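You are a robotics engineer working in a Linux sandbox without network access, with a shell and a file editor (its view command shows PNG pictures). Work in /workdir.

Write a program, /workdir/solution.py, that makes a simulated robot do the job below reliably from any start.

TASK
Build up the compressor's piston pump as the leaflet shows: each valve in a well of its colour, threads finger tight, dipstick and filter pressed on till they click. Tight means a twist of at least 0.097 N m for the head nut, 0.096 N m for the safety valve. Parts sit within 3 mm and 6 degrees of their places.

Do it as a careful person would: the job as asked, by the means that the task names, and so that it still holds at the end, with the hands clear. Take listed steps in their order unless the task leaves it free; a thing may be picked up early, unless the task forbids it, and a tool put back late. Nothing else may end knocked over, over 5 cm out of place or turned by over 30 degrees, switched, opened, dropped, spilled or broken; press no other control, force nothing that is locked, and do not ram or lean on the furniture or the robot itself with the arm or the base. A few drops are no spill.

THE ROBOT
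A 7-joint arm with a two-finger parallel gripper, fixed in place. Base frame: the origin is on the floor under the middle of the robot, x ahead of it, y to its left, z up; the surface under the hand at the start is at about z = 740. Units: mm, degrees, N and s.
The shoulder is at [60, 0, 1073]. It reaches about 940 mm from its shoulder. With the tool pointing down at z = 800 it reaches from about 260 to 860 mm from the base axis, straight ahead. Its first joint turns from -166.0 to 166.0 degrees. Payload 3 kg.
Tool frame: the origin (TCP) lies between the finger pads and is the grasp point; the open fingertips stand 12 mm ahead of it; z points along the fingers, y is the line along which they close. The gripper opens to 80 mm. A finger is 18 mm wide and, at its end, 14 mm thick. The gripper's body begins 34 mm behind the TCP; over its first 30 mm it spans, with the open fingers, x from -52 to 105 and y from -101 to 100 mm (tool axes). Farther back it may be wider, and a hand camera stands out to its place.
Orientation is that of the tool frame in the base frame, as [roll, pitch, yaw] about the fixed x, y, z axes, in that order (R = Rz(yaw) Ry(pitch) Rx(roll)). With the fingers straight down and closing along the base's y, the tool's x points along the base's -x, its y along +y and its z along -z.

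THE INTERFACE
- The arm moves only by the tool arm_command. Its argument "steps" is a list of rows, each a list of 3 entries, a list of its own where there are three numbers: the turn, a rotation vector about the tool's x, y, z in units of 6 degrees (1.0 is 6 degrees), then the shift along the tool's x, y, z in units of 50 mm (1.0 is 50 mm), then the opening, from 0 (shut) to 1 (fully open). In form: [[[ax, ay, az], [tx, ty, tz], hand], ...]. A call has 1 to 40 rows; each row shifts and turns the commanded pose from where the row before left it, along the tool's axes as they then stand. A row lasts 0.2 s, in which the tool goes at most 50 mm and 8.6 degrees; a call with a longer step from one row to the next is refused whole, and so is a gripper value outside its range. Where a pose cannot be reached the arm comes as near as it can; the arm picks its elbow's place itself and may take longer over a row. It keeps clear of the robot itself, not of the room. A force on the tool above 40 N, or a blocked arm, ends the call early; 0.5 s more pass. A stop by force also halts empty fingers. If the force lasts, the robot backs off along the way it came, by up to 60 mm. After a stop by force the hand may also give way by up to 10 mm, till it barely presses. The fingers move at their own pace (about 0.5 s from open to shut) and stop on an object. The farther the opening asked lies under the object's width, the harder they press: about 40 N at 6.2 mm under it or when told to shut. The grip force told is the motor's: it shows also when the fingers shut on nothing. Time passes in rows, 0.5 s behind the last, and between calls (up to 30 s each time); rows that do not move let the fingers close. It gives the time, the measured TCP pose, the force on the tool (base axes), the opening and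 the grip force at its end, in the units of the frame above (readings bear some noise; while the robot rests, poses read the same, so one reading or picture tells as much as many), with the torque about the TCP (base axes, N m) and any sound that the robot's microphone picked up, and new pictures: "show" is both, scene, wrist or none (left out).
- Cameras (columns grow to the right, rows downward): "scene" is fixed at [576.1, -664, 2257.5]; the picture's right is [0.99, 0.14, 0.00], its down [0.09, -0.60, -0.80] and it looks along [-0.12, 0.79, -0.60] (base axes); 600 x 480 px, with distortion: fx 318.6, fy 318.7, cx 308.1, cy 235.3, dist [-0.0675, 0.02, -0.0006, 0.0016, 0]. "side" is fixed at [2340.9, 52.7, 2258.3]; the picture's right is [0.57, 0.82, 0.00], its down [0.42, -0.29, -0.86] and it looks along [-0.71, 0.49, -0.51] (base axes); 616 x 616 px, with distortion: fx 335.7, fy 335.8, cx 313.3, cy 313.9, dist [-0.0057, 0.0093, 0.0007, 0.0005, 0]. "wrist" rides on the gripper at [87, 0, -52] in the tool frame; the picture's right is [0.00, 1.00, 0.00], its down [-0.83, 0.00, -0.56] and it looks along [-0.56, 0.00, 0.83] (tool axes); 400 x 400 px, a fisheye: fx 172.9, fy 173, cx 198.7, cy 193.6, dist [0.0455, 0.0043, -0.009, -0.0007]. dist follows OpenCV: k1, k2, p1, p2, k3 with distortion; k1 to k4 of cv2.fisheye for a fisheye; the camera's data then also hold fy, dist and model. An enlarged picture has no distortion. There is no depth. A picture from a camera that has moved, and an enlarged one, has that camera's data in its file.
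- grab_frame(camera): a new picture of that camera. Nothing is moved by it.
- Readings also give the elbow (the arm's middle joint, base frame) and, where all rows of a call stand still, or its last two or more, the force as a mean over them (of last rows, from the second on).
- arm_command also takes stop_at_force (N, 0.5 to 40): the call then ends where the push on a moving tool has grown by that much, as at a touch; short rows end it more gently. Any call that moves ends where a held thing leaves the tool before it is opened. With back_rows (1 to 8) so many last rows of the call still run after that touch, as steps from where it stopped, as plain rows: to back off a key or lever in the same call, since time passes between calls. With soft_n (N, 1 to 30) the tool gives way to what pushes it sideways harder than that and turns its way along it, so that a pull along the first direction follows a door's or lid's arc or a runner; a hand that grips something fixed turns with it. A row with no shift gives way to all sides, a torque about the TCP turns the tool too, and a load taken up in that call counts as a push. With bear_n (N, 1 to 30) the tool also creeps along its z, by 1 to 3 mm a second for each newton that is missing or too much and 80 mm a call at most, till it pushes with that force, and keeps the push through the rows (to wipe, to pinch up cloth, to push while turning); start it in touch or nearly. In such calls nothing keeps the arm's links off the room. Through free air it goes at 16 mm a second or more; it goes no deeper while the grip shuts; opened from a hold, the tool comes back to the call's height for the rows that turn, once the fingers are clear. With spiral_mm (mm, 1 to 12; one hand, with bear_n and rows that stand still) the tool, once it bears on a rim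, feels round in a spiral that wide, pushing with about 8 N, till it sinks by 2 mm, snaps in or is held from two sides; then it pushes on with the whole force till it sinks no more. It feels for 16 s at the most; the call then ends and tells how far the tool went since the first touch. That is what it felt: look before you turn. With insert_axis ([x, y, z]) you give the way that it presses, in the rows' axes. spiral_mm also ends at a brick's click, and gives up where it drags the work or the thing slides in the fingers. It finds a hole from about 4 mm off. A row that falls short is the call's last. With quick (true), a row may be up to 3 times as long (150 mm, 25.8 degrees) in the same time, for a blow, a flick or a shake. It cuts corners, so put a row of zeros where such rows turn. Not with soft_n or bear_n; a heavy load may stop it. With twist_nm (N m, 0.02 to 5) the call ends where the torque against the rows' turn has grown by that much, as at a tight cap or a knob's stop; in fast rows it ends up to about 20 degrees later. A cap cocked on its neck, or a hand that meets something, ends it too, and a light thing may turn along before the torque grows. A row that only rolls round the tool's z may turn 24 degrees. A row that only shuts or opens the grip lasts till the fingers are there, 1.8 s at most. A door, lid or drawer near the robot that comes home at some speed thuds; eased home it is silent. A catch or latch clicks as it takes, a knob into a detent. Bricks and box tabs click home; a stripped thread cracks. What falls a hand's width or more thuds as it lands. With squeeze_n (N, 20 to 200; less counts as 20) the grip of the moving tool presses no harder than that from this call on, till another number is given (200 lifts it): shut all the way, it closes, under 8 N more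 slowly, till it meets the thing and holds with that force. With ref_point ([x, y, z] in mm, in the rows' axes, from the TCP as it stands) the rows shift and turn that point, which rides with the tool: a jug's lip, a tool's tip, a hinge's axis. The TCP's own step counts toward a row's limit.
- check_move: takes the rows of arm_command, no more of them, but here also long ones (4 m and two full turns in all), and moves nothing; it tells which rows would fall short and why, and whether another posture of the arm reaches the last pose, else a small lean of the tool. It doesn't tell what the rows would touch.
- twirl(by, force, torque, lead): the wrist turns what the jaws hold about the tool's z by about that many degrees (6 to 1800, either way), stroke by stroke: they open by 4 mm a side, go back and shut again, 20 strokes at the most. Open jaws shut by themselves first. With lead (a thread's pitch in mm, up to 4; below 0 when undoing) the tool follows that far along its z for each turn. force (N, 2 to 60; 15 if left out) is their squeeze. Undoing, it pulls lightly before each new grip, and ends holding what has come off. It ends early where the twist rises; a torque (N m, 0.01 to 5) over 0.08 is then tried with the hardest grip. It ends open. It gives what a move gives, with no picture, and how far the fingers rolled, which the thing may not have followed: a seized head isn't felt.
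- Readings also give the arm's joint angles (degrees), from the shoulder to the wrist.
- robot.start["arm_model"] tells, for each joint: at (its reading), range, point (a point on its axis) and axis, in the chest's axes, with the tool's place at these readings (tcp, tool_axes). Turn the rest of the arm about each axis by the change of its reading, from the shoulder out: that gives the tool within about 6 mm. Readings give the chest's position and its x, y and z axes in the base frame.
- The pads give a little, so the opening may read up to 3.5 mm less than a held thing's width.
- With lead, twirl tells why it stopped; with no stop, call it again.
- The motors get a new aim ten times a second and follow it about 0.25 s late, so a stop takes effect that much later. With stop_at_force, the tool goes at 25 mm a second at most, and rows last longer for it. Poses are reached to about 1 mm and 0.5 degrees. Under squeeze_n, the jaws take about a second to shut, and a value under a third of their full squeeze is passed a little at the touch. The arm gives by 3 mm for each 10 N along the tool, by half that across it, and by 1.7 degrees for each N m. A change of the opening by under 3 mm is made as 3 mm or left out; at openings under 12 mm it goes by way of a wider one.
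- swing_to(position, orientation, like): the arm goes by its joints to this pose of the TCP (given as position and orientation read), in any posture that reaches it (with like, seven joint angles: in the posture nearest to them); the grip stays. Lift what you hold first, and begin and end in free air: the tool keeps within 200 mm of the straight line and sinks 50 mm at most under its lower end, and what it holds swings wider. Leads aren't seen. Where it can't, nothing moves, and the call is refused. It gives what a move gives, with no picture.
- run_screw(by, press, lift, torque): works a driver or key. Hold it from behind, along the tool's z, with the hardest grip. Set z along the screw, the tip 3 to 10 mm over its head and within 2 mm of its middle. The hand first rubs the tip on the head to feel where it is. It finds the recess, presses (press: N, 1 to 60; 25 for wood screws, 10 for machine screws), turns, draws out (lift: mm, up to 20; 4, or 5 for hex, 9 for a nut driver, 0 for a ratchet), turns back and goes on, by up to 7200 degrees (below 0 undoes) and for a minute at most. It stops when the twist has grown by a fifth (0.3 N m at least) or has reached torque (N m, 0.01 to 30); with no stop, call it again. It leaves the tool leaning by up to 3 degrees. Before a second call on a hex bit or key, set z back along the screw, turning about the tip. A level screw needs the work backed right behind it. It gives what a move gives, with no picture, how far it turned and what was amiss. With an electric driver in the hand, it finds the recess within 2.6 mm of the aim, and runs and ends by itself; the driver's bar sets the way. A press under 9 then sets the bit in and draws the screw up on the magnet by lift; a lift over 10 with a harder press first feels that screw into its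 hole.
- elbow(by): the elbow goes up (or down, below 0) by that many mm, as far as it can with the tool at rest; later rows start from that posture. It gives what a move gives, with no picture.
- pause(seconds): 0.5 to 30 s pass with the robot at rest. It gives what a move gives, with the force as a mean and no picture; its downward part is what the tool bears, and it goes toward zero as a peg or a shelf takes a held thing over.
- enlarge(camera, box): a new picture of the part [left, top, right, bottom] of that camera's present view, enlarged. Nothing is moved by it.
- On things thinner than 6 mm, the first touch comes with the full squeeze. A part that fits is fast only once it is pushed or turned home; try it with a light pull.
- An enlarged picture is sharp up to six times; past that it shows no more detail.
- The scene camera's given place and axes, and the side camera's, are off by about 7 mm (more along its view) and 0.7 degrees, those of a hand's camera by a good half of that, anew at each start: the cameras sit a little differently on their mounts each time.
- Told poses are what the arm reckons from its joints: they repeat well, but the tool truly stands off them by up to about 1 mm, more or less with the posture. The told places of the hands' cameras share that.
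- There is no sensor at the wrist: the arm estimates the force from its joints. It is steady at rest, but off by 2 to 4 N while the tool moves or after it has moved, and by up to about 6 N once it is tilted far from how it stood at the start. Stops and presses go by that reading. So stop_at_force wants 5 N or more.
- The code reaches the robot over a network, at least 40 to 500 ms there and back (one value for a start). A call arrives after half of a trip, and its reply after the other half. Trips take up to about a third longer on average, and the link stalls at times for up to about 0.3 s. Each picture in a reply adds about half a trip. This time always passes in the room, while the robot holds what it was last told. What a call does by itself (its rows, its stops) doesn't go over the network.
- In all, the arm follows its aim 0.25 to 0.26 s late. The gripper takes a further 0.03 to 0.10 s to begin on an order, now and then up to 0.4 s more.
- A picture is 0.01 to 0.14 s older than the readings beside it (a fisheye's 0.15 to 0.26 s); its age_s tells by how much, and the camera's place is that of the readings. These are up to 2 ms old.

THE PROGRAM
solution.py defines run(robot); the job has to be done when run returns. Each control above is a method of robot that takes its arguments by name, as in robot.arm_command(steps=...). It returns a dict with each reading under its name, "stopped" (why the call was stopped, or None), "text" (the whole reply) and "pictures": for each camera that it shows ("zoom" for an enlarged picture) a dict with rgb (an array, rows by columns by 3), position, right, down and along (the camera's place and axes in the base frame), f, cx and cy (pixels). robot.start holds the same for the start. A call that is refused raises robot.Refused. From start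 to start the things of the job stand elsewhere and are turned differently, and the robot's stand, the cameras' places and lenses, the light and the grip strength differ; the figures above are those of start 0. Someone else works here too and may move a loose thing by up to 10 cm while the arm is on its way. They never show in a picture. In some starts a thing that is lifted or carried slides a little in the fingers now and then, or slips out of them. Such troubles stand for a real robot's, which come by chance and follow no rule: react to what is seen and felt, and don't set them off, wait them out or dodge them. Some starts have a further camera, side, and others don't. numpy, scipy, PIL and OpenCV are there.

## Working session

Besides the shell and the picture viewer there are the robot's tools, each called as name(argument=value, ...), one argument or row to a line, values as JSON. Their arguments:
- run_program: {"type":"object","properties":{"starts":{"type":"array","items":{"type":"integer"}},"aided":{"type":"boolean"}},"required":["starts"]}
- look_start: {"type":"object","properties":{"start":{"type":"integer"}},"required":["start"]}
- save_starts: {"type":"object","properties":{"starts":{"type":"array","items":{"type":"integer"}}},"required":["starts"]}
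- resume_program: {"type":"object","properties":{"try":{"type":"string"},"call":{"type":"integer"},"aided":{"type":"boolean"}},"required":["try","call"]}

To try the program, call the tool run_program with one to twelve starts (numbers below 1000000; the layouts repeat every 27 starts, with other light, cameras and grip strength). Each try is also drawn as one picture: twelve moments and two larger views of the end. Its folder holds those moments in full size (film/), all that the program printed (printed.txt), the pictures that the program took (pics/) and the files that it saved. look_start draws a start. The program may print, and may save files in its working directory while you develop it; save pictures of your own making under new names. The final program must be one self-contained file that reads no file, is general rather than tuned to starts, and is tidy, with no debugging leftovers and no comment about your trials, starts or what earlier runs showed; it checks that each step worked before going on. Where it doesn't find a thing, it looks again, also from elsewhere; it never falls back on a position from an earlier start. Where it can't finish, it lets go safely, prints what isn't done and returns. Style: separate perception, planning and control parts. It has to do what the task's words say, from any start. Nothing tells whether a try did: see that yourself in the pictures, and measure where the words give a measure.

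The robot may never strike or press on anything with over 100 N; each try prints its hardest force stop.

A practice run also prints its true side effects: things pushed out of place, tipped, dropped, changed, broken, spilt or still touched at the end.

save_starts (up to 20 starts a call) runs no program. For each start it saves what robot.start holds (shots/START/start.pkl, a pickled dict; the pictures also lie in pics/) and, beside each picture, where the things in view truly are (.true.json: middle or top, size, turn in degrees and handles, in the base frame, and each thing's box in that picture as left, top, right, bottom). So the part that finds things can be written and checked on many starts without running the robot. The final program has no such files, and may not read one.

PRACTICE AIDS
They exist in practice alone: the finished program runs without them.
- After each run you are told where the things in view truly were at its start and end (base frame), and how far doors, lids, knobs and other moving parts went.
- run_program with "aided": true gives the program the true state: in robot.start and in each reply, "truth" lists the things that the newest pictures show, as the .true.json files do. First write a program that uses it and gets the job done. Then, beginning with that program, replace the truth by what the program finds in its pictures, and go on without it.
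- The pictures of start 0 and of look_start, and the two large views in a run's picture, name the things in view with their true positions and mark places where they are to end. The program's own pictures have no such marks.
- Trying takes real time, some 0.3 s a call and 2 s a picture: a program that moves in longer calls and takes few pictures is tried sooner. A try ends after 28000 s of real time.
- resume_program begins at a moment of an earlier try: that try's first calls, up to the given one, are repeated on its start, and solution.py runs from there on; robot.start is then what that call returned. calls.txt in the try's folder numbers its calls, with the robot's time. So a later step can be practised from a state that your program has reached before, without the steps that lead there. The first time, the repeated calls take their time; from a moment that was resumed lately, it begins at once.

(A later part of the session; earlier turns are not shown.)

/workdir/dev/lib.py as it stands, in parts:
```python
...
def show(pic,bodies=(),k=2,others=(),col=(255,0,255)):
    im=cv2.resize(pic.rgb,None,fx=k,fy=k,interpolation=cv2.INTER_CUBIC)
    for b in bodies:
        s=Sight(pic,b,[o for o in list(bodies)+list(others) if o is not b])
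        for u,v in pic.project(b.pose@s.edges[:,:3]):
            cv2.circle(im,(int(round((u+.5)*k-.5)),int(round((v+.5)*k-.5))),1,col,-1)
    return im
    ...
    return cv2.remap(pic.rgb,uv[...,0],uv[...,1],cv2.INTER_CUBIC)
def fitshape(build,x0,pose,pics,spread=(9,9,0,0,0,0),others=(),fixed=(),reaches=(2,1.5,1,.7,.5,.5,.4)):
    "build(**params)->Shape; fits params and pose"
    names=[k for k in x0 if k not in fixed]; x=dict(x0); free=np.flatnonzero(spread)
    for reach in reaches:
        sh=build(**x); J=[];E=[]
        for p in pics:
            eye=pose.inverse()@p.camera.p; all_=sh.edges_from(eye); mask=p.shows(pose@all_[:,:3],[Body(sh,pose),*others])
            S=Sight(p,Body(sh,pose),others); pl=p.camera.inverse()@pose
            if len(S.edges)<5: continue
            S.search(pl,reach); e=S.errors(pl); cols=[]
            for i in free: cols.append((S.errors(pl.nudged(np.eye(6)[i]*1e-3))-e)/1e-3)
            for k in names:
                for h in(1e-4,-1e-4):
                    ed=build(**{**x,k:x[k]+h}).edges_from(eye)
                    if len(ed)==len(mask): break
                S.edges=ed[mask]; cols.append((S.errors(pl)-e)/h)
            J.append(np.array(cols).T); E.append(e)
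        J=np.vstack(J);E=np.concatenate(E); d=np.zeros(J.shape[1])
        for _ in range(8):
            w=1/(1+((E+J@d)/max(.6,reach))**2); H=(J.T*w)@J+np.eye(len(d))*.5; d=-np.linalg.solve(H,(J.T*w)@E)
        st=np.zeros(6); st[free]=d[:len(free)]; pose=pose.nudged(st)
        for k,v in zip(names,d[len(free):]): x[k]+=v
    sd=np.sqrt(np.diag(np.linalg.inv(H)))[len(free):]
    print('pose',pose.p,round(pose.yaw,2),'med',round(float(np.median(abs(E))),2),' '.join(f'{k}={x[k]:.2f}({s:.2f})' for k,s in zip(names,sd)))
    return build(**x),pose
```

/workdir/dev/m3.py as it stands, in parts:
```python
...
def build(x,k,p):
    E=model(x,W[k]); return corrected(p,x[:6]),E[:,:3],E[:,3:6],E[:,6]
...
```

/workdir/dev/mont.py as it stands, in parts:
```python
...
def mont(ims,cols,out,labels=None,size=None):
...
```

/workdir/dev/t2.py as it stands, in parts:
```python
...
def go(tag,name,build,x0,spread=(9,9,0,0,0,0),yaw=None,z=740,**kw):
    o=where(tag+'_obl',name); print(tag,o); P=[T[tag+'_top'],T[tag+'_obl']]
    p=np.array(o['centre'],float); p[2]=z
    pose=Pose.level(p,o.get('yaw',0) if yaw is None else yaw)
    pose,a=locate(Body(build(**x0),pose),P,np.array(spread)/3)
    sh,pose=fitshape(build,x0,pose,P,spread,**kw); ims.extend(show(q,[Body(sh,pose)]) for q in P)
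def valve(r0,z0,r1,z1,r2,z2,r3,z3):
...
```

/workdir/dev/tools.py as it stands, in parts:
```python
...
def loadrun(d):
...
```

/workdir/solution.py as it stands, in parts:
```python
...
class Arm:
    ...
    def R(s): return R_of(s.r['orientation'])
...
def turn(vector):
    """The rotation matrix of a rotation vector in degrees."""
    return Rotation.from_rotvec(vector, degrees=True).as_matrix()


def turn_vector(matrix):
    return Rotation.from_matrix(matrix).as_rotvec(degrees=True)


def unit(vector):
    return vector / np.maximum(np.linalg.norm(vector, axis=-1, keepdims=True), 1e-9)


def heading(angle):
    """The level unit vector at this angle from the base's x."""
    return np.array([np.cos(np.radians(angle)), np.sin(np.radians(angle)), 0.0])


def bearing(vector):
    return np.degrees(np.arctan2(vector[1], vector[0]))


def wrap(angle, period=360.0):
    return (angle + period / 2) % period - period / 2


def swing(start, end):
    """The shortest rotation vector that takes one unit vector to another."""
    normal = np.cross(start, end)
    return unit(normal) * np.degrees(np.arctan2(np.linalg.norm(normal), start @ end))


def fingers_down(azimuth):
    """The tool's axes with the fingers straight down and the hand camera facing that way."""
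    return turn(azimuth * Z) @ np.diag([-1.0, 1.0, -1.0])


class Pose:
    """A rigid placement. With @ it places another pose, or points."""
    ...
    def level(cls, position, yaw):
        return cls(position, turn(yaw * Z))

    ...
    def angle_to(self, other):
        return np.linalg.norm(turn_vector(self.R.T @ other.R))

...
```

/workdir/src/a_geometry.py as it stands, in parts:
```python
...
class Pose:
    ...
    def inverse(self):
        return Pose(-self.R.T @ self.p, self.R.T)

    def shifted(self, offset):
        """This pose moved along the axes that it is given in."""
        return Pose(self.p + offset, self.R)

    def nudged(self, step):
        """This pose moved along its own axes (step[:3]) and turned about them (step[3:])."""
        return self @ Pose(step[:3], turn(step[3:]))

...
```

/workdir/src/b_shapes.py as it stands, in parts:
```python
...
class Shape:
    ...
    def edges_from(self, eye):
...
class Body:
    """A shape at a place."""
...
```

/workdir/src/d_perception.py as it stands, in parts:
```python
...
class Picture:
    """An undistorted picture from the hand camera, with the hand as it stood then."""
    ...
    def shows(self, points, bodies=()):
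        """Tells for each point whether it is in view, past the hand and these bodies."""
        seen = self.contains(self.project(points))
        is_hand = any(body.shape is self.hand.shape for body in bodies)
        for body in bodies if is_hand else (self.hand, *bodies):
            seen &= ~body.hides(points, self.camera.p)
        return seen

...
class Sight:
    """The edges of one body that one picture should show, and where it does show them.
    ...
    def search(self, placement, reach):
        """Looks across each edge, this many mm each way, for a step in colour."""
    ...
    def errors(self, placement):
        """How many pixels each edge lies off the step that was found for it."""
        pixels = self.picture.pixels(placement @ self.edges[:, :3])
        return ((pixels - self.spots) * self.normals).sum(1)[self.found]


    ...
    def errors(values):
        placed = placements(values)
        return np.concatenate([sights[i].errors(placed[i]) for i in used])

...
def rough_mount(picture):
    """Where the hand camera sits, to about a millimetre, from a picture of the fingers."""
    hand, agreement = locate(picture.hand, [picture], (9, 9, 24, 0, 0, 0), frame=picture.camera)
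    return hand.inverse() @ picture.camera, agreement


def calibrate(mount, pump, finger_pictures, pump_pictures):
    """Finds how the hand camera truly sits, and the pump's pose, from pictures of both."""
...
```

View /workdir/view/a.png

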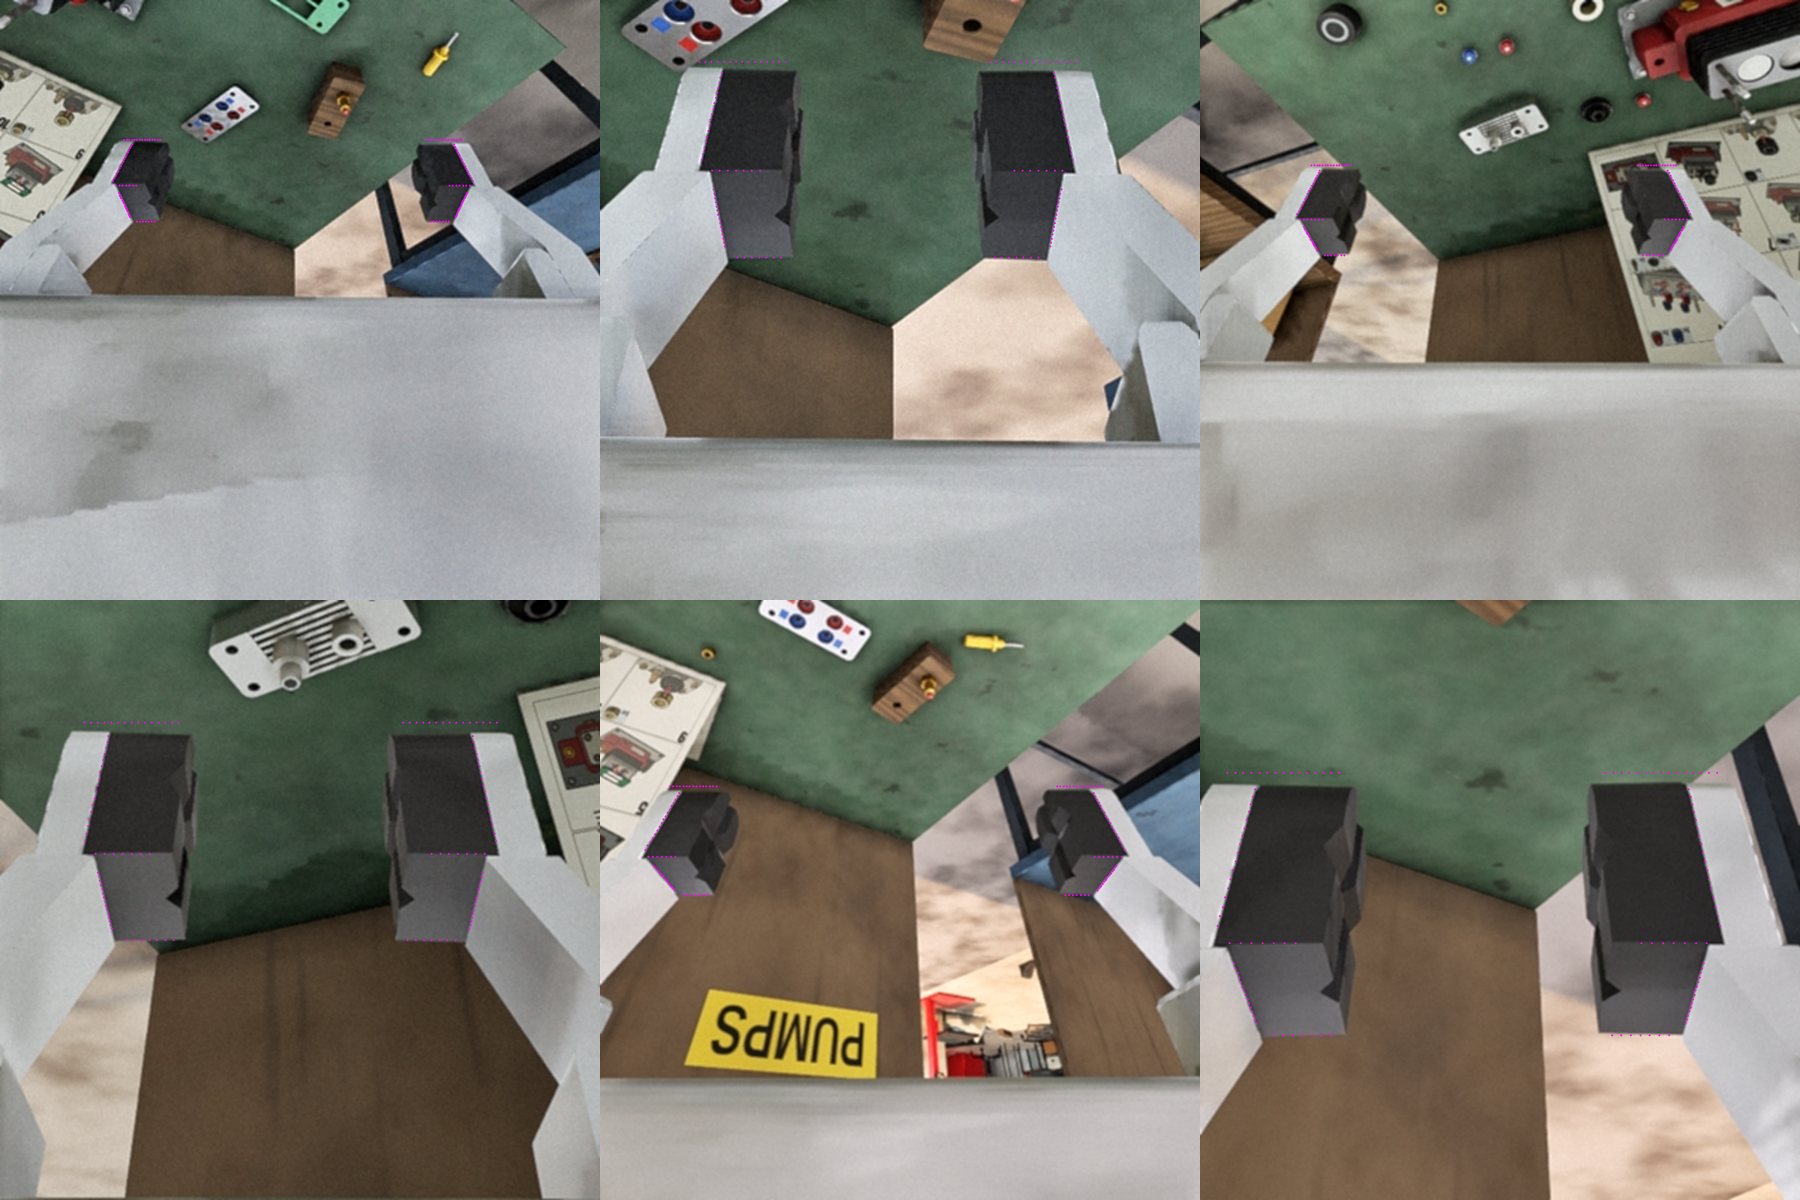

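```bash
cd /workdir/dev; python - <<'E'
s=open('lib.py').read(); i=s.index('def fitshape')
s=s[:i]+'''def fitshape(build,x0,pose,pics,spread=(9,9,0,0,0,0),others=(),fixed=(),reaches=(1.5,1,.7,.5,.5,.4),sag=.4):
    "build(**params)->Shape; fits params, pose and a small shift of each picture"
    names=[k for k in x0 if k not in fixed]; x={k:v+(0 if k in fixed else .00137*(i+1)**1.3) for i,(k,v) in enumerate(x0.items())}; free=np.flatnonzero(spread)
    sags=np.zeros((len(pics),3)); nf=len(free); nn=len(names)
    for reach in reaches:
        sh=build(**x); J=[];E=[]
        for n,p in enumerate(pics):
            ps=pose.shifted(sags[n])
            eye=ps.inverse()@p.camera.p; all_=sh.edges_from(eye); mask=p.shows(ps@all_[:,:3],[Body(sh,ps),*others])
            S=Sight(p,Body(sh,ps),others); pl=p.camera.inverse()@ps
            if len(S.edges)<5: continue
            S.search(pl,reach); e=S.errors(pl); cols=np.zeros((len(e),nf+nn+sags.size))
            for c,i in enumerate(free): cols[:,c]=(S.errors(pl.nudged(np.eye(6)[i]*1e-3))-e)/1e-3
            for i in range(3): cols[:,nf+nn+3*n+i]=(S.errors(p.camera.inverse()@ps.shifted(np.eye(3)[i]*1e-3))-e)/1e-3
            for c,k in enumerate(names):
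                for h in(1e-5,-1e-5):
                    ed=build(**{**x,k:x[k]+h}).edges_from(eye)
                    if len(ed)==len(mask): break
                S.edges=ed[mask]; cols[:,nf+c]=(S.errors(pl)-e)/h
            J.append(cols); E.append(e)
        J=np.vstack(J);E=np.concatenate(E); d=np.zeros(J.shape[1])
        pr=np.r_[np.full(nf+nn,.5),np.full(sags.size,9/sag**2)]; cur=np.r_[np.zeros(nf+nn),sags.ravel()]
        for _ in range(8):
            w=1/(1+((E+J@d)/max(.6,reach))**2); H=(J.T*w)@J+np.diag(pr); d=-np.linalg.solve(H,(J.T*w)@E+pr*cur)
        st=np.zeros(6); st[free]=d[:nf]; pose=pose.nudged(st); sags+=d[nf+nn:].reshape(-1,3)
        for k,v in zip(names,d[nf:]): x[k]+=v
    sd=np.sqrt(np.diag(np.linalg.inv(H)))[nf:]
    print('pose',pose.p,round(pose.yaw,2),'med',round(float(np.median(abs(E))),2),'sag',abs(sags).max(0),'\\n   ',' '.join(f'{k}={x[k]:.2f}({s:.2f})' for k,s in zip(names,sd)))
    return build(**x),[pose.shifted(s) for s in sags]
'''
open('lib.py','w').write(s)
s=open('t2.py').read()
s=s.replace("ims.extend(show(q,[Body(sh,pose)]) for q in P)","ims.extend(show(q,[Body(sh,ps)]) for q,ps in zip(P,pose))")
open('t2.py','w').write(s)
E
python t2.py
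```

```text
blue {'name': 'intake valve', 'centre': [664.0, 322.0, 747.0], 'size': [20.0, 20.0, 15.0], 'yaw': -16.0, 'tilt': 0, 'foot_top_z': [740.0, 755.0]}
pose [664.25 323.12 740.  ] -16.0 med 0.2 sag [0.3  0.29 0.23] 
    r0=10.14(0.02) z0=5.66(0.09) r1=8.58(0.01) z1=13.37(0.09) r2=7.79(0.02) z2=14.27(0.09) r3=2.63(0.02) z3=15.14(0.09)
nut {'name': 'head nut', 'centre': [435.0, 303.0, 745.0], 'size': [15.0, 13.0, 10.0], 'yaw': 20.0, 'tilt': 0, 'foot_top_z': [740.0, 750.0]}
pose [434.58 303.06 740.  ] 19.95 med 0.12 sag [0.13 0.14 0.02] 
    af=12.68(0.06) h=10.51(0.08) r=4.33(0.02) af2=12.18(0.02) h2=0.01(1.41)
elem {'name': 'pleated element', 'centre': [679.0, 162.0, 751.0], 'size': [36.0, 36.0, 22.0], 'yaw': 74.0, 'tilt': 0, 'foot_top_z': [740.0, 762.0]}
pose [678.42 162.5  740.  ] 74.0 med 0.18 sag [0.07 0.16 0.1 ] 
    r=17.90(0.04) h=23.78(0.24) ri=10.57(0.03) r0=17.34(1.41)
cover {'name': 'filter cover', 'centre': [566.0, 234.0, 754.0], 'size': [50.0, 50.0, 28.0], 'yaw': 163.0, 'tilt': 0, 'foot_top_z': [740.0, 768.0]}
pose [566.81 233.64 740.  ] 163.0 med 0.69 sag [0. 0. 0.] 
    r=25.06(0.12) h=27.00(1.41) a=16.01(1.41) b=12.01(1.41) hr=28.01(1.41)
base {'name': 'filter base', 'centre': [706.0, 425.0, 749.0], 'size': [50.0, 50.0, 18.0], 'yaw': 143.0, 'tilt': 0, 'foot_top_z': [740.0, 758.0]}
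pose [705.82 426.84 740.  ] 143.0 med 0.3 sag [0.15 0.27 0.13] 
    r=25.09(0.04) z0=4.31(0.13) r1=22.03(0.04) r1i=19.92(0.04) z1=10.97(0.11) r2=9.10(0.04) r2i=7.22(0.04) z2=17.93(0.12)
```

View /workdir/view/a.png

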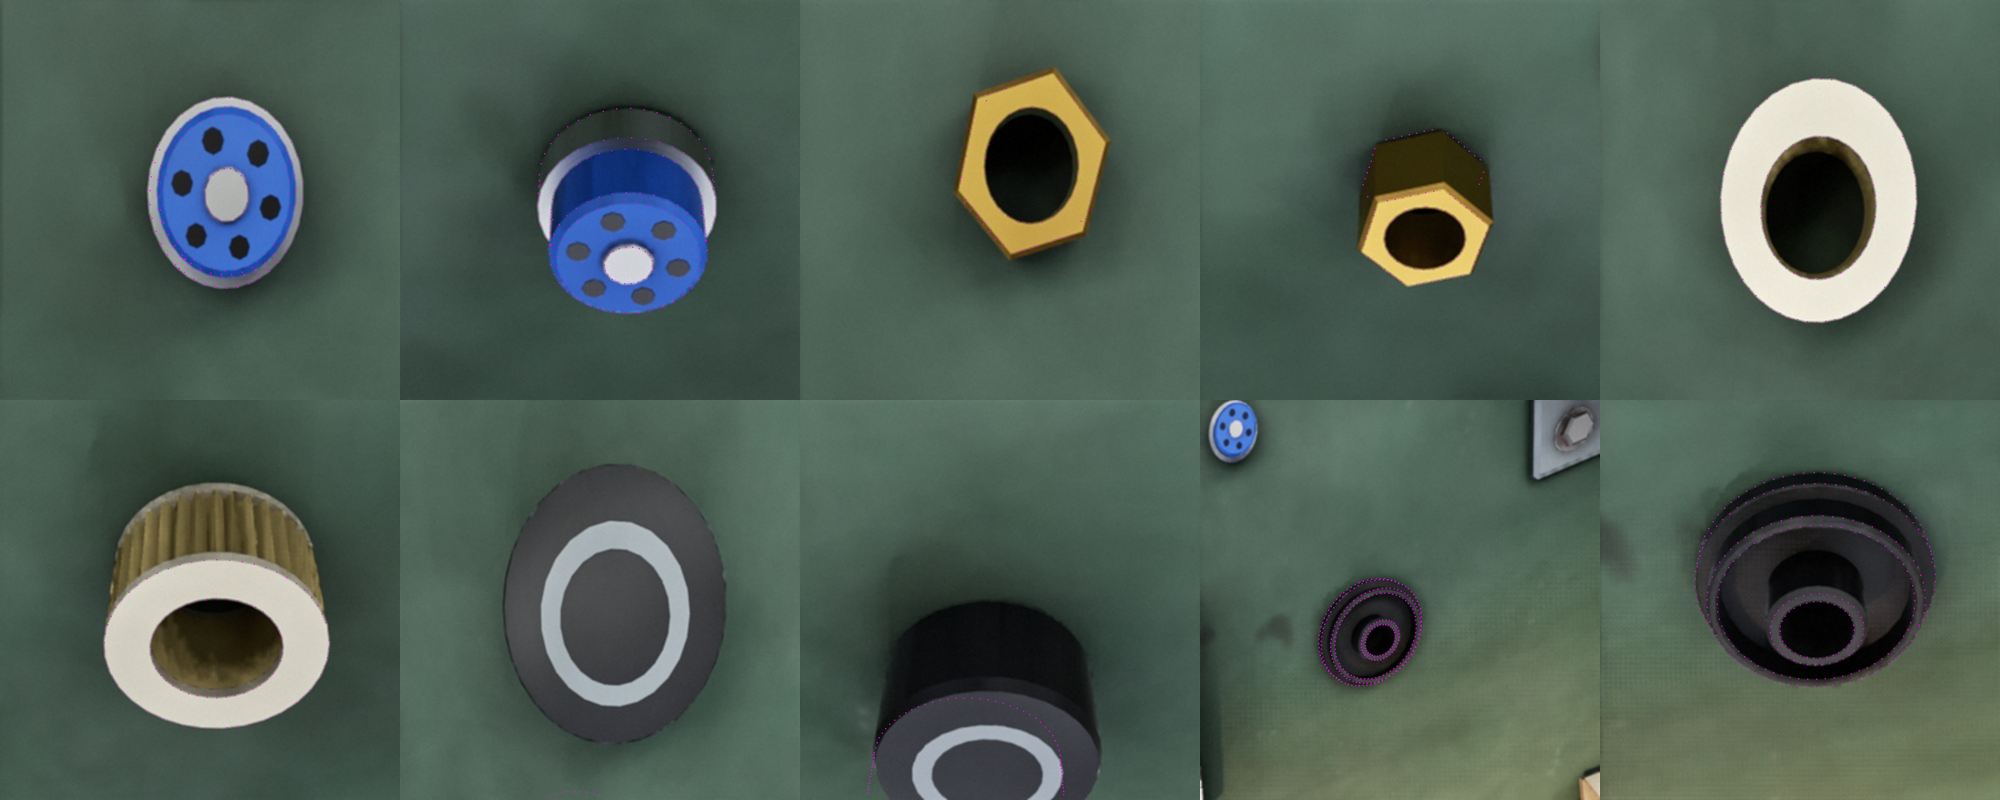

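```bash
cd /workdir; cat > src/f_control.py <<'E'


# ======================================================================================
# Control
# ======================================================================================

class Trouble(Exception):
    """A step did not go as planned."""


def rows_through(start, poses, opening, step=40.0, degrees=8.0):
    """The rows of arm_command that take the tool straight from one pose to the next."""
    rows = []
    for goal in poses:
        rotation = turn_vector(start.R.T @ goal.R)
        count = max(1, int(np.ceil(max(np.linalg.norm(goal.p - start.p) / step,
                                       np.linalg.norm(rotation) / degrees))))
        for k in range(count):
            shift = (start.R @ turn(rotation * k / count)).T @ (goal.p - start.p) / count
            rows.append([(rotation / count / 6).tolist(), (shift / 50).tolist(),
                         float(opening / FULL_OPENING)])
        start = goal
    return rows


class Arm:
    """Moves the tool and the fingers, and keeps the latest readings."""

    def __init__(self, robot):
        self.robot = robot
        self.read(robot.start)
        self.aim = self.pose
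        self.opening_aim = FULL_OPENING

    def read(self, reply):
        self.reply = reply
        axes = Rotation.from_euler("xyz", reply["orientation"], degrees=True).as_matrix()
        self.pose = Pose(reply["position"], axes)
        self.opening = reply["opening"]
        self.force = np.array(reply["ft_force"])

    def follow(self, poses, step=40.0, degrees=8.0, rest=0, **options):
        """Goes through these poses. Returns why it was stopped, or None."""
        rows = rows_through(self.aim, [*poses] + [poses[-1]] * rest, self.opening_aim, step, degrees)
        for first in range(0, len(rows), 40):
            self.read(self.robot.arm_command(steps=rows[first:first + 40], show="none", **options))
            if self.reply["stopped"]:
                self.aim = self.pose
                return self.reply["stopped"]
        gives_way = "bear_n" in options or "soft_n" in options
        fell_short = np.linalg.norm(self.pose.p - poses[-1].p) > 10 or self.pose.angle_to(poses[-1]) > 4
        self.aim = self.pose if gives_way or fell_short else poses[-1]
        return "fell short" if fell_short and not gives_way else None

    def move(self, *poses, **options):
        stopped = self.follow(poses, **options)
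        if stopped:
            raise Trouble(f"the arm stopped: {stopped}")

    def travel(self, goal):
        self.move(*route(self.aim, goal), rest=2)

    def correct(self, goal, now=None, **options):
        """Moves by as much as the tool truly stands off the goal."""
        self.move(self.aim @ (now or self.pose).inverse() @ goal, **options)

    def set_opening(self, width, squeeze=200):
        self.opening_aim = min(width, FULL_OPENING)
        self.follow([self.aim], rest=2, squeeze_n=squeeze)


class Eye:
    """Takes pictures with the hand camera."""

    def __init__(self, robot, arm):
        self.robot, self.arm = robot, arm
        self.lens = robot.start["pictures"]["wrist"]
        self.told_mounts = [arm.pose.inverse() @ self.told_pose(self.lens)]
        self.mount = self.told_mounts[0]

    @staticmethod
    def told_pose(data):
        axes = np.array([data["right"], data["down"], data["along"]]).T
        return Pose(data["position"], Rotation.from_matrix(axes).as_matrix())

    def look(self, points, margin=6.0):
        """An enlarged picture of these points, with a margin in pixels of the plain picture."""
        rays = (self.arm.pose @ self.mount).inverse() @ np.atleast_2d(points)
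        angle = np.arctan2(np.linalg.norm(rays[:, :2], axis=1), rays[:, 2])
        angle = angle * (1 + sum(k * angle ** (2 * n + 2) for n, k in enumerate(self.lens["dist"])))
        centre = np.array([self.lens["cx"], self.lens["cy"]])
        pixels = np.clip(self.lens["f"] * angle[:, None] * unit(rays[:, :2]), -140, 140) + centre
        half = np.clip(np.ptp(pixels, axis=0).max() / 2 + margin, 28, 110)
        middle = np.clip((pixels.min(0) + pixels.max(0)) / 2, centre - 150 + half, centre + 150 - half)
        return self.zoom(np.r_[middle - half, middle + half])

    def zoom(self, box):
        data = self.robot.enlarge(camera="wrist", box=[float(b) for b in box])["pictures"]["zoom"]
        told = self.told_pose(data)
        if len(self.told_mounts) < 12:
            self.told_mounts.append(self.arm.pose.inverse() @ told)
        axes = Rotation.from_matrix([mount.R for mount in self.told_mounts]).mean().as_matrix()
        told_mount = Pose(np.mean([mount.p for mount in self.told_mounts], axis=0), axes)
        opening = self.arm.opening if self.arm.opening < FULL_OPENING - 1 else FULL_OPENING - 0.1
        return Picture(data, told @ told_mount.inverse(), self.mount, opening)
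E
cat > src/e_planning.py <<'E'


# ======================================================================================
# Planning
# ======================================================================================

SHOULDER = np.array([60.0, 0.0, 1073.0])
TRAVEL_HEIGHT = 1020.0
TRAVEL_RADII = (380.0, 680.0)
EASY_TWIST = 52.0  # the middle of the wrist's range, as a twist against the arm's bearing


def to_polar(tool):
    """A tool pose as bearing, radius, height, twist and lean, all as seen from the shoulder."""
    angle = bearing(tool.p - SHOULDER)
    axes = turn(-angle * Z) @ tool.R
    lean = swing(-Z, axes[:, 2])
    twist = wrap(bearing(-turn(-lean) @ axes[:, 0]) - EASY_TWIST) + EASY_TWIST
    return np.array([angle, np.hypot(*(tool.p - SHOULDER)[:2]), tool.p[2], twist, *lean[:2]])


def from_polar(polar):
    angle, radius, height, twist, *lean = polar
    position = SHOULDER * (1, 1, 0) + radius * heading(angle) + height * Z
    return Pose(position, turn(angle * Z) @ turn([*lean, 0]) @ fingers_down(twist))


def route(start, goal):
    """Poses that lead up, round the shoulder and down again to the goal."""
    first, last = to_polar(start), to_polar(goal)
    aloft = [first.copy(), last.copy()]
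    for polar in aloft:
        polar[1:3] = np.clip(polar[1], *TRAVEL_RADII), max(polar[2], TRAVEL_HEIGHT)
    lifted = [np.r_[end[:2], top[2], end[3:]] for end, top in zip((first, last), aloft)]
    corners = [first, lifted[0], *aloft, lifted[1], last]
    poses = []
    for a, b in zip(corners, corners[1:]):
        change = np.abs(b - a)
        count = int(np.ceil(max(np.hypot(change[0] * max(a[1], b[1]) / 57, np.hypot(*change[1:3])) / 39,
                                (change[0] + np.linalg.norm(change[3:])) / 7.9) - 0.02))
        poses += [from_polar(a + (b - a) * (k + 1) / count) for k in range(count)]
    return poses[:-1] + [goal]
E
cat > dev/build.sh <<'E'
#!/bin/bash
# build.sh [extra files]: dev build of solution.py
cd /workdir; cat src/*.py "$@" dev/wrapper.py > solution.py; python -c "import ast;ast.parse(open('/workdir/solution.py').read())"
E
chmod +x dev/build.sh
cat > dev/wrapper.py <<'E'


# ---------------- development wrapper (not part of the final program) ----------------
import pickle as _pickle, time as _time, traceback as _tb
np.set_printoptions(precision=2,suppress=True,linewidth=200)
class _Tap:
    def __init__(s, robot):
        s._r=robot; s.start=robot.start; s.Refused=robot.Refused; s.log=[]; s.n=0; s.truth={}; s.pics=[]; s.notes=[]
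        s.log.append(dict(name='start',args={},reply=s._strip(robot.start)))
    def _strip(s,r):
        if r.get('truth') is not None: s.last_truth=r['truth']
        r=dict(r); r['pictures']={c:{k:v for k,v in p.items() if k!='rgb'} for c,p in r.get('pictures',{}).items()}; return r
    def __getattr__(s,name):
        f=getattr(s._r,name)
        def call(**kw):
            s.n+=1
            try: r=f(**kw)
            except s.Refused as e:
                s.log.append(dict(name=name,args=kw,refused=str(e))); raise
            s.log.append(dict(name=name,args=kw,reply=s._strip(r))); return r
        return call
_zoom=Eye.zoom
def _tapped_zoom(self,box):
    p=_zoom(self,box); p.n=TAP.n
    TAP.log[-1]['pic']=dict(tool=(p.tool.p,p.tool.R),mount=(self.mount.p,self.mount.R),opening=self.arm.opening); return p
Eye.zoom=_tapped_zoom
def tag(t,**kw): TAP.log[-1].setdefault('tags',[]).append((t,kw))
_run=run
TAP=None
def run(robot):
    global TAP
    TAP=_Tap(robot); t=_time.process_time()
    try: _run(TAP)
    finally:
        _pickle.dump(TAP.log,open('log.pkl','wb')); print('cpu %.0f s, %d calls'%(_time.process_time()-t,TAP.n))
E
cat > dev/x0.py <<'E'

def setup(robot,pump):
    arm=Arm(robot); eye=Eye(robot,arm); arm.set_opening(80)
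    f=eye.zoom([95,160,305,370]); eye.mount,a=rough_mount(f)
    F=[f]+[eye.look(arm.pose@np.array([[x,s*y,z] for x in(-9,9) for y in (40,54) for z in(-6,12)]),4) for s in(1,-1)]
    P=[]; b=bearing(pump.p-SHOULDER)
    for k,rel in enumerate((-50,20,90,160)):
        g=Pose(pump.p+Z*175+heading(b+rel)*35,fingers_down(b+rel))
        arm.travel(g); P.append(eye.look(pump@np.array([[x,y,z] for x in(-70,70) for y in(-30,30) for z in(0,50)]+[[105,0,-55]]))); tag('pump')
    eye.mount,pump,ag=calibrate(eye.mount,pump,F,P); print('mount',eye.mount.p,'pump',pump.p,pump.yaw,ag)
    tag('cal',mount=(eye.mount.p,eye.mount.R),pump=(pump.p,pump.R))
    return arm,eye,pump
def all_truth(robot):
    T=[]
    for e in TAP.log:
        for o in e.get('reply',{}).get('truth') or []:
            T=[t for t in T if t['name']!=o['name'] or (o['name'] in('head nut','intake valve','delivery valve') and np.linalg.norm(np.subtract(t['centre'],o['centre']))>8)]+[o]
    return T
E
cat > dev/x1.py <<'E'
def run(robot):
    arm,eye,pump=setup(robot,Pose.level([494.4,495.7,851],-45))
    done=set()
    for name in ('copper gasket','head gasket','valve plate','safety valve','pump dipstick','delivery valve','head nut','filter cover','pleated element','cylinder head','filter base'):
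        for k,(rel,off,h) in enumerate(((0,0,130),(90,10,90),(180,30,100),(-60,-15,70))):
            T=[t for t in all_truth(robot) if t['name']==name]
            if not T: print('no',name); break
            t=min(T,key=lambda t:abs(np.hypot(*np.subtract(t['centre'],SHOULDER)[:2])-520)); c=np.array(t['centre']); b=bearing(c-SHOULDER); s=max(t['size'])/2
            near=np.linalg.norm((c-pump.p)[:2])<270
            top=c[2]+t['size'][2]/2 if name!='pump dipstick' else 760
            g=Pose(c*(1,1,0)+Z*(top+(max(h,135) if near else h)+(25 if s>40 else 0))+heading(b+rel)*off,fingers_down(b+rel))
            try: arm.travel(g)
            except Trouble as e: print(name,k,e,arm.pose.p,g.p); continue
            eye.look(c+np.array([[x,y,z] for x in(-s,s) for y in(-s,s) for z in(-5,5)])*(.8 if s>40 else 1)); tag(name,t=[u for u in TAP.last_truth if u['name']==name])
    r=robot.check_move(steps=rows_through(arm.aim,[arm.aim.shifted(Z*100),from_polar([40,900,760,0,0,0])],80,4000,300)); print(r)
    r=robot.check_move(steps=rows_through(arm.aim,[arm.aim.shifted(Z*100),from_polar([40,700,760,0,0,0])],80,4000,300)); print(r)
E
dev/build.sh dev/x0.py dev/x1.py
```

```text
(no output)
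```

run_program(
  starts=[2],
  aided=true,
)

```text
start 2: the program crashed; ended at 25 s after 14 calls; force stops 0; side effects: none; picture: runs/010_start2/film.png
truly, at the start (base frame, mm): copper gasket middle [223.0, 575.0, 755.0], turned -38.0 degrees; valve plate middle [371.0, 737.0, 745.0], turned -170.0 degrees; delivery valve middle [483.0, 334.0, 747.0], turned 142.0 degrees; intake valve middle [664.0, 322.0, 747.0], turned -16.0 degrees; intake valve middle [763.0, 190.0, 747.0], turned -151.0 degrees; head gasket middle [282.0, 650.0, 755.0], turned -38.0 degrees; cylinder head middle [793.0, 337.0, 767.0], turned 30.0 degrees; pleated element middle [679.0, 162.0, 751.0], turned 74.0 degrees; pump dipstick middle [403.0, 412.0, 750.0], turned -58.0 degrees; safety valve middle [149.0, 754.0, 793.0], turned -52.0 degrees; filter base middle [706.0, 425.0, 749.0], turned 143.0 degrees; filter cover middle [501.0, 216.0, 754.0], turned 163.0 degrees
truly, at the end (base frame, mm): copper gasket middle [223.0, 575.0, 755.0], turned -38.0 degrees; valve plate middle [371.0, 737.0, 745.0], turned -170.0 degrees; delivery valve middle [483.0, 334.0, 747.0], turned 142.0 degrees; intake valve middle [664.0, 322.0, 747.0], turned -16.0 degrees; intake valve middle [763.0, 190.0, 747.0], turned -151.0 degrees; head gasket middle [282.0, 650.0, 755.0], turned -38.0 degrees; cylinder head middle [793.0, 337.0, 767.0], turned 30.0 degrees; pleated element middle [679.0, 162.0, 751.0], turned 74.0 degrees; head nut middle [357.0, 497.0, 745.0], turned 113.0 degrees; head nut middle [209.0, 469.0, 745.0], turned 46.0 degrees; pump dipstick middle [403.0, 412.0, 750.0], turned -58.0 degrees; safety valve middle [149.0, 754.0, 793.0], turned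 -52.0 degrees; filter base middle [706.0, 425.0, 749.0], turned 143.0 degrees; filter cover middle [501.0, 216.0, 754.0], turned 163.0 degrees; gasket rest middle [253.0, 612.0, 747.0], turned -38.0 degrees; drilled block middle [173.0, 773.0, 760.0], turned -52.0 degrees
mount [ 83.54  -3.42 -46.31] pump [494.85 495.71 851.38] -45.124514017344204 [0.95 0.97 0.91 0.92 0.82 0.51 0.8 ]
cpu 0 s, 14 calls
Traceback (most recent call last):
  File "solution.py", line 689, in run
    try: _run(TAP)
         ~~~~^^^^^
  File "solution.py", line 654, in run
    eye.look(c+np.array([[x,y,z] for x in(-s,s) for y in(-s,s) for z in(-5,5)])*(.8 if s>40 else 1)); tag(name,t=[u for u in TAP.last_truth if u['name']==name])
                                                                                                      ~~~^^^^^^^^^^^^^^^^^^^^^^^^^^^^^^^^^^^^^^^^^^^^^^^^^^^^^^^
TypeError: tag() got multiple values for argument 't'
```

```bash
cd /workdir; sed -i 's/def tag(t,\*\*kw): TAP.log\[-1\].setdefault(.tags.,\[\]).append((t,kw))/def tag(_t,**kw): TAP.log[-1].setdefault("tags",[]).append((_t,kw))/' dev/wrapper.py; grep -n "def tag" dev/wrapper.py; dev/build.sh dev/x0.py dev/x1.py
```

```text
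27:def tag(_t,**kw): TAP.log[-1].setdefault("tags",[]).append((_t,kw))
```

run_program(
  starts=[2],
  aided=true,
)

```text
start 2: the program ran to its end; ended at 318 s after 107 calls; force stops 0; side effects: none; picture: runs/011_start2/film.png
truly, at the start (base frame, mm): copper gasket middle [223.0, 575.0, 755.0], turned -38.0 degrees; valve plate middle [371.0, 737.0, 745.0], turned -170.0 degrees; delivery valve middle [483.0, 334.0, 747.0], turned 142.0 degrees; intake valve middle [664.0, 322.0, 747.0], turned -16.0 degrees; intake valve middle [763.0, 190.0, 747.0], turned -151.0 degrees; head gasket middle [282.0, 650.0, 755.0], turned -38.0 degrees; cylinder head middle [793.0, 337.0, 767.0], turned 30.0 degrees; pleated element middle [679.0, 162.0, 751.0], turned 74.0 degrees; pump dipstick middle [403.0, 412.0, 750.0], turned -58.0 degrees; safety valve middle [149.0, 754.0, 793.0], turned -52.0 degrees; filter base middle [706.0, 425.0, 749.0], turned 143.0 degrees; filter cover middle [501.0, 216.0, 754.0], turned 163.0 degrees
truly, at the end (base frame, mm): copper gasket middle [223.0, 575.0, 755.0], turned -38.0 degrees; valve plate middle [371.0, 737.0, 745.0], turned -170.0 degrees; delivery valve middle [624.0, 569.0, 747.0], turned -125.0 degrees; delivery valve middle [483.0, 334.0, 747.0], turned 142.0 degrees; intake valve middle [664.0, 322.0, 747.0], turned -16.0 degrees; intake valve middle [763.0, 190.0, 747.0], turned -151.0 degrees; head gasket middle [282.0, 650.0, 755.0], turned -38.0 degrees; cylinder head middle [793.0, 337.0, 767.0], turned 30.0 degrees; pleated element middle [679.0, 162.0, 751.0], turned 74.0 degrees; head nut middle [562.0, 155.0, 745.0], turned -84.0 degrees; head nut middle [435.0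, 303.0, 745.0], turned 20.0 degrees; pump dipstick middle [403.0, 412.0, 750.0], turned -58.0 degrees; filter base middle [706.0, 425.0, 749.0], turned 143.0 degrees; filter cover middle [501.0, 216.0, 754.0], turned 163.0 degrees; leaflet middle [612.0, 794.0, 873.0], turned -38.0 degrees
e': [20.0, 17.0, 44.0], 'yaw': -52.0, 'tilt': 0, 'foot_top_z': [771.0, 815.0]}, {'name': 'filter base', 'centre': [706.0, 425.0, 749.0], 'size': [50.0, 50.0, 18.0], 'yaw': 143.0, 'tilt': 0, 'foot_top_z': [740.0, 758.0]}, {'name': 'filter cover', 'centre': [501.0, 216.0, 754.0], 'size': [50.0, 50.0, 28.0], 'yaw': 163.0, 'tilt': 0, 'foot_top_z': [740.0, 768.0]}, {'name': 'leaflet', 'centre': [612.0, 794.0, 873.0], 'size': [420.0, 193.0, 265.0], 'yaw': -38.0, 'tilt': 0, 'foot_top_z': [740.0, 1005.0]}], 'pictures': {}}
{'stopped': None, 'text': 'every row is in reach', 'every row is in reach': '', 'truth': [{'name': 'copper gasket', 'centre': [223.0, 575.0, 755.0], 'size': [132.0, 56.0, 2.0], 'yaw': -38.0, 'tilt': 0, 'foot_top_z': [754.0, 755.0]}, {'name': 'valve plate', 'centre': [371.0, 737.0, 745.0], 'size': [132.0, 56.0, 10.0], 'yaw': -170.0, 'tilt': 0, 'foot_top_z': [740.0, 750.0]}, {'name': 'delivery valve', 'centre': [483.0, 334.0, 747.0], 'size': [20.0, 20.0, 15.0], 'yaw': 142.0, 'tilt': 0, 'foot_top_z': [740.0, 755.0]}, {'name': 'intake valve', 'centre': [664.0, 322.0, 747.0], 'size': [20.0, 20.0, 15.0], 'yaw': -16.0, 'tilt': 0, 'foot_top_z': [740.0, 755.0]}, {'name': 'intake valve', 'centre': [763.0, 190.0, 747.0], 'size': [20.0, 20.0, 15.0], 'yaw': -151.0, 'tilt': 0, 'foot_top_z': [740.0, 755.0]}, {'name': 'head gasket', 'centre': [282.0, 650.0, 755.0], 'size': [132.0, 56.0, 2.0], 'yaw': -38.0, 'tilt': 0, 'foot_top_z': [754.0, 755.0]}, {'name': 'cylinder head', 'centre': [793.0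, 337.0, 767.0], 'size': [132.0, 56.0, 54.0], 'yaw': 30.0, 'tilt': 0, 'foot_top_z': [740.0, 794.0]}, {'name': 'pleated element', 'centre': [679.0, 162.0, 751.0], 'size': [36.0, 36.0, 22.0], 'yaw': 74.0, 'tilt': 0, 'foot_top_z': [740.0, 762.0]}, {'name': 'pump dipstick', 'centre': [403.0, 412.0, 750.0], 'size': [20.0, 20.0, 76.0], 'yaw': -58.0, 'tilt': 95, 'foot_top_z': [735.0, 765.0]}, {'name': 'safety valve', 'centre': [149.0, 754.0, 793.0], 'size': [20.0, 17.0, 44.0], 'yaw': -52.0, 'tilt': 0, 'foot_top_z': [771.0, 815.0]}, {'name': 'filter base', 'centre': [706.0, 425.0, 749.0], 'size': [50.0, 50.0, 18.0], 'yaw': 143.0, 'tilt': 0, 'foot_top_z': [740.0, 758.0]}, {'name': 'filter cover', 'centre': [501.0, 216.0, 754.0], 'size': [50.0, 50.0, 28.0], 'yaw': 163.0, 'tilt': 0, 'foot_top_z': [740.0, 768.0]}, {'name': 'leaflet', 'centre': [612.0, 794.0, 873.0], 'size': [420.0, 193.0, 265.0], 'yaw': -38.0, 'tilt': 0, 'foot_top_z': [740.0, 1005.0]}], 'pictures': {}}
cpu 1 s, 107 calls
```

```bash
cd /workdir; cut -c1-420 runs/011_start2/printed.txt | head -20; cat >> dev/lib.py <<'E'
def runpics(d,mount=None):
    "the run's enlarged pictures as Pictures, with tags"
    log=loadrun(d if '/' in d else glob.glob(f'/workdir/runs/{d}*')[0]); out=[]
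    for n,e in enumerate(log):
        if 'pic' in e:
            q=Picture(e['reply']['pictures']['zoom'],Pose(*e['pic']['tool']),mount or Pose(*e['pic']['mount']),min(e['pic']['opening'],79.9))
            q.tags=dict(e.get('tags',[])); q.n=n; q.truth=e['reply'].get('truth'); q.file=e['reply']['pictures']['zoom']['file']; out.append(q)
    return out,log
E
cd dev; python - <<'E'
from lib import *
P,log=runpics('011')
mont([p.rgb for p in P],8,'../view/a.png',[f'{p.n} {list(p.tags)}' for p in P],size=250)
E
```

```text
mount [ 83.53  -3.5  -46.31] pump [494.92 495.73 851.45] -45.10423384744476 [0.94 0.96 0.92 0.92 0.82 0.54 0.79]
valve plate 0 the arm stopped: fell short [ 367.   727.6 1020.6] [371. 737. 905.]
valve plate 1 the arm stopped: fell short [ 357.6  731.5 1020.5] [361.79 740.89 865.  ]
cylinder head 0 the arm stopped: fell short [ 776.9  332.3 1018.6] [793. 337. 949.]
cylinder head 1 the arm stopped: fell short [ 772.7  338.5 1019.7] [788.82 346.09 909.  ]
cylinder head 3 the arm stopped: fell short [ 773.1  341.8 1020.5] [780.76 345.67 889.  ]
{'stopped': None, 'text': 'would fall short: row 2 (row 2: the arm is stretched; short by 196.0 mm and 47.0 degrees; no clear posture reaches the last pose from here)', 'would fall short': 'row 2 (row 2: the arm is stretched; short by 196.0 mm and 47.0 degrees; no clear posture reaches the last pose from here)', 'truth': [{'name': 'copper gasket', 'centre': [223.0, 575.0, 755.0], 'size': [132.0, 56.0, 2.0], 'yaw': -3
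{'stopped': None, 'text': 'every row is in reach', 'every row is in reach': '', 'truth': [{'name': 'copper gasket', 'centre': [223.0, 575.0, 755.0], 'size': [132.0, 56.0, 2.0], 'yaw': -38.0, 'tilt': 0, 'foot_top_z': [754.0, 755.0]}, {'name': 'valve plate', 'centre': [371.0, 737.0, 745.0], 'size': [132.0, 56.0, 10.0], 'yaw': -170.0, 'tilt': 0, 'foot_top_z': [740.0, 750.0]}, {'name': 'delivery valve', 'centre': [483.0,
cpu 1 s, 107 calls
```

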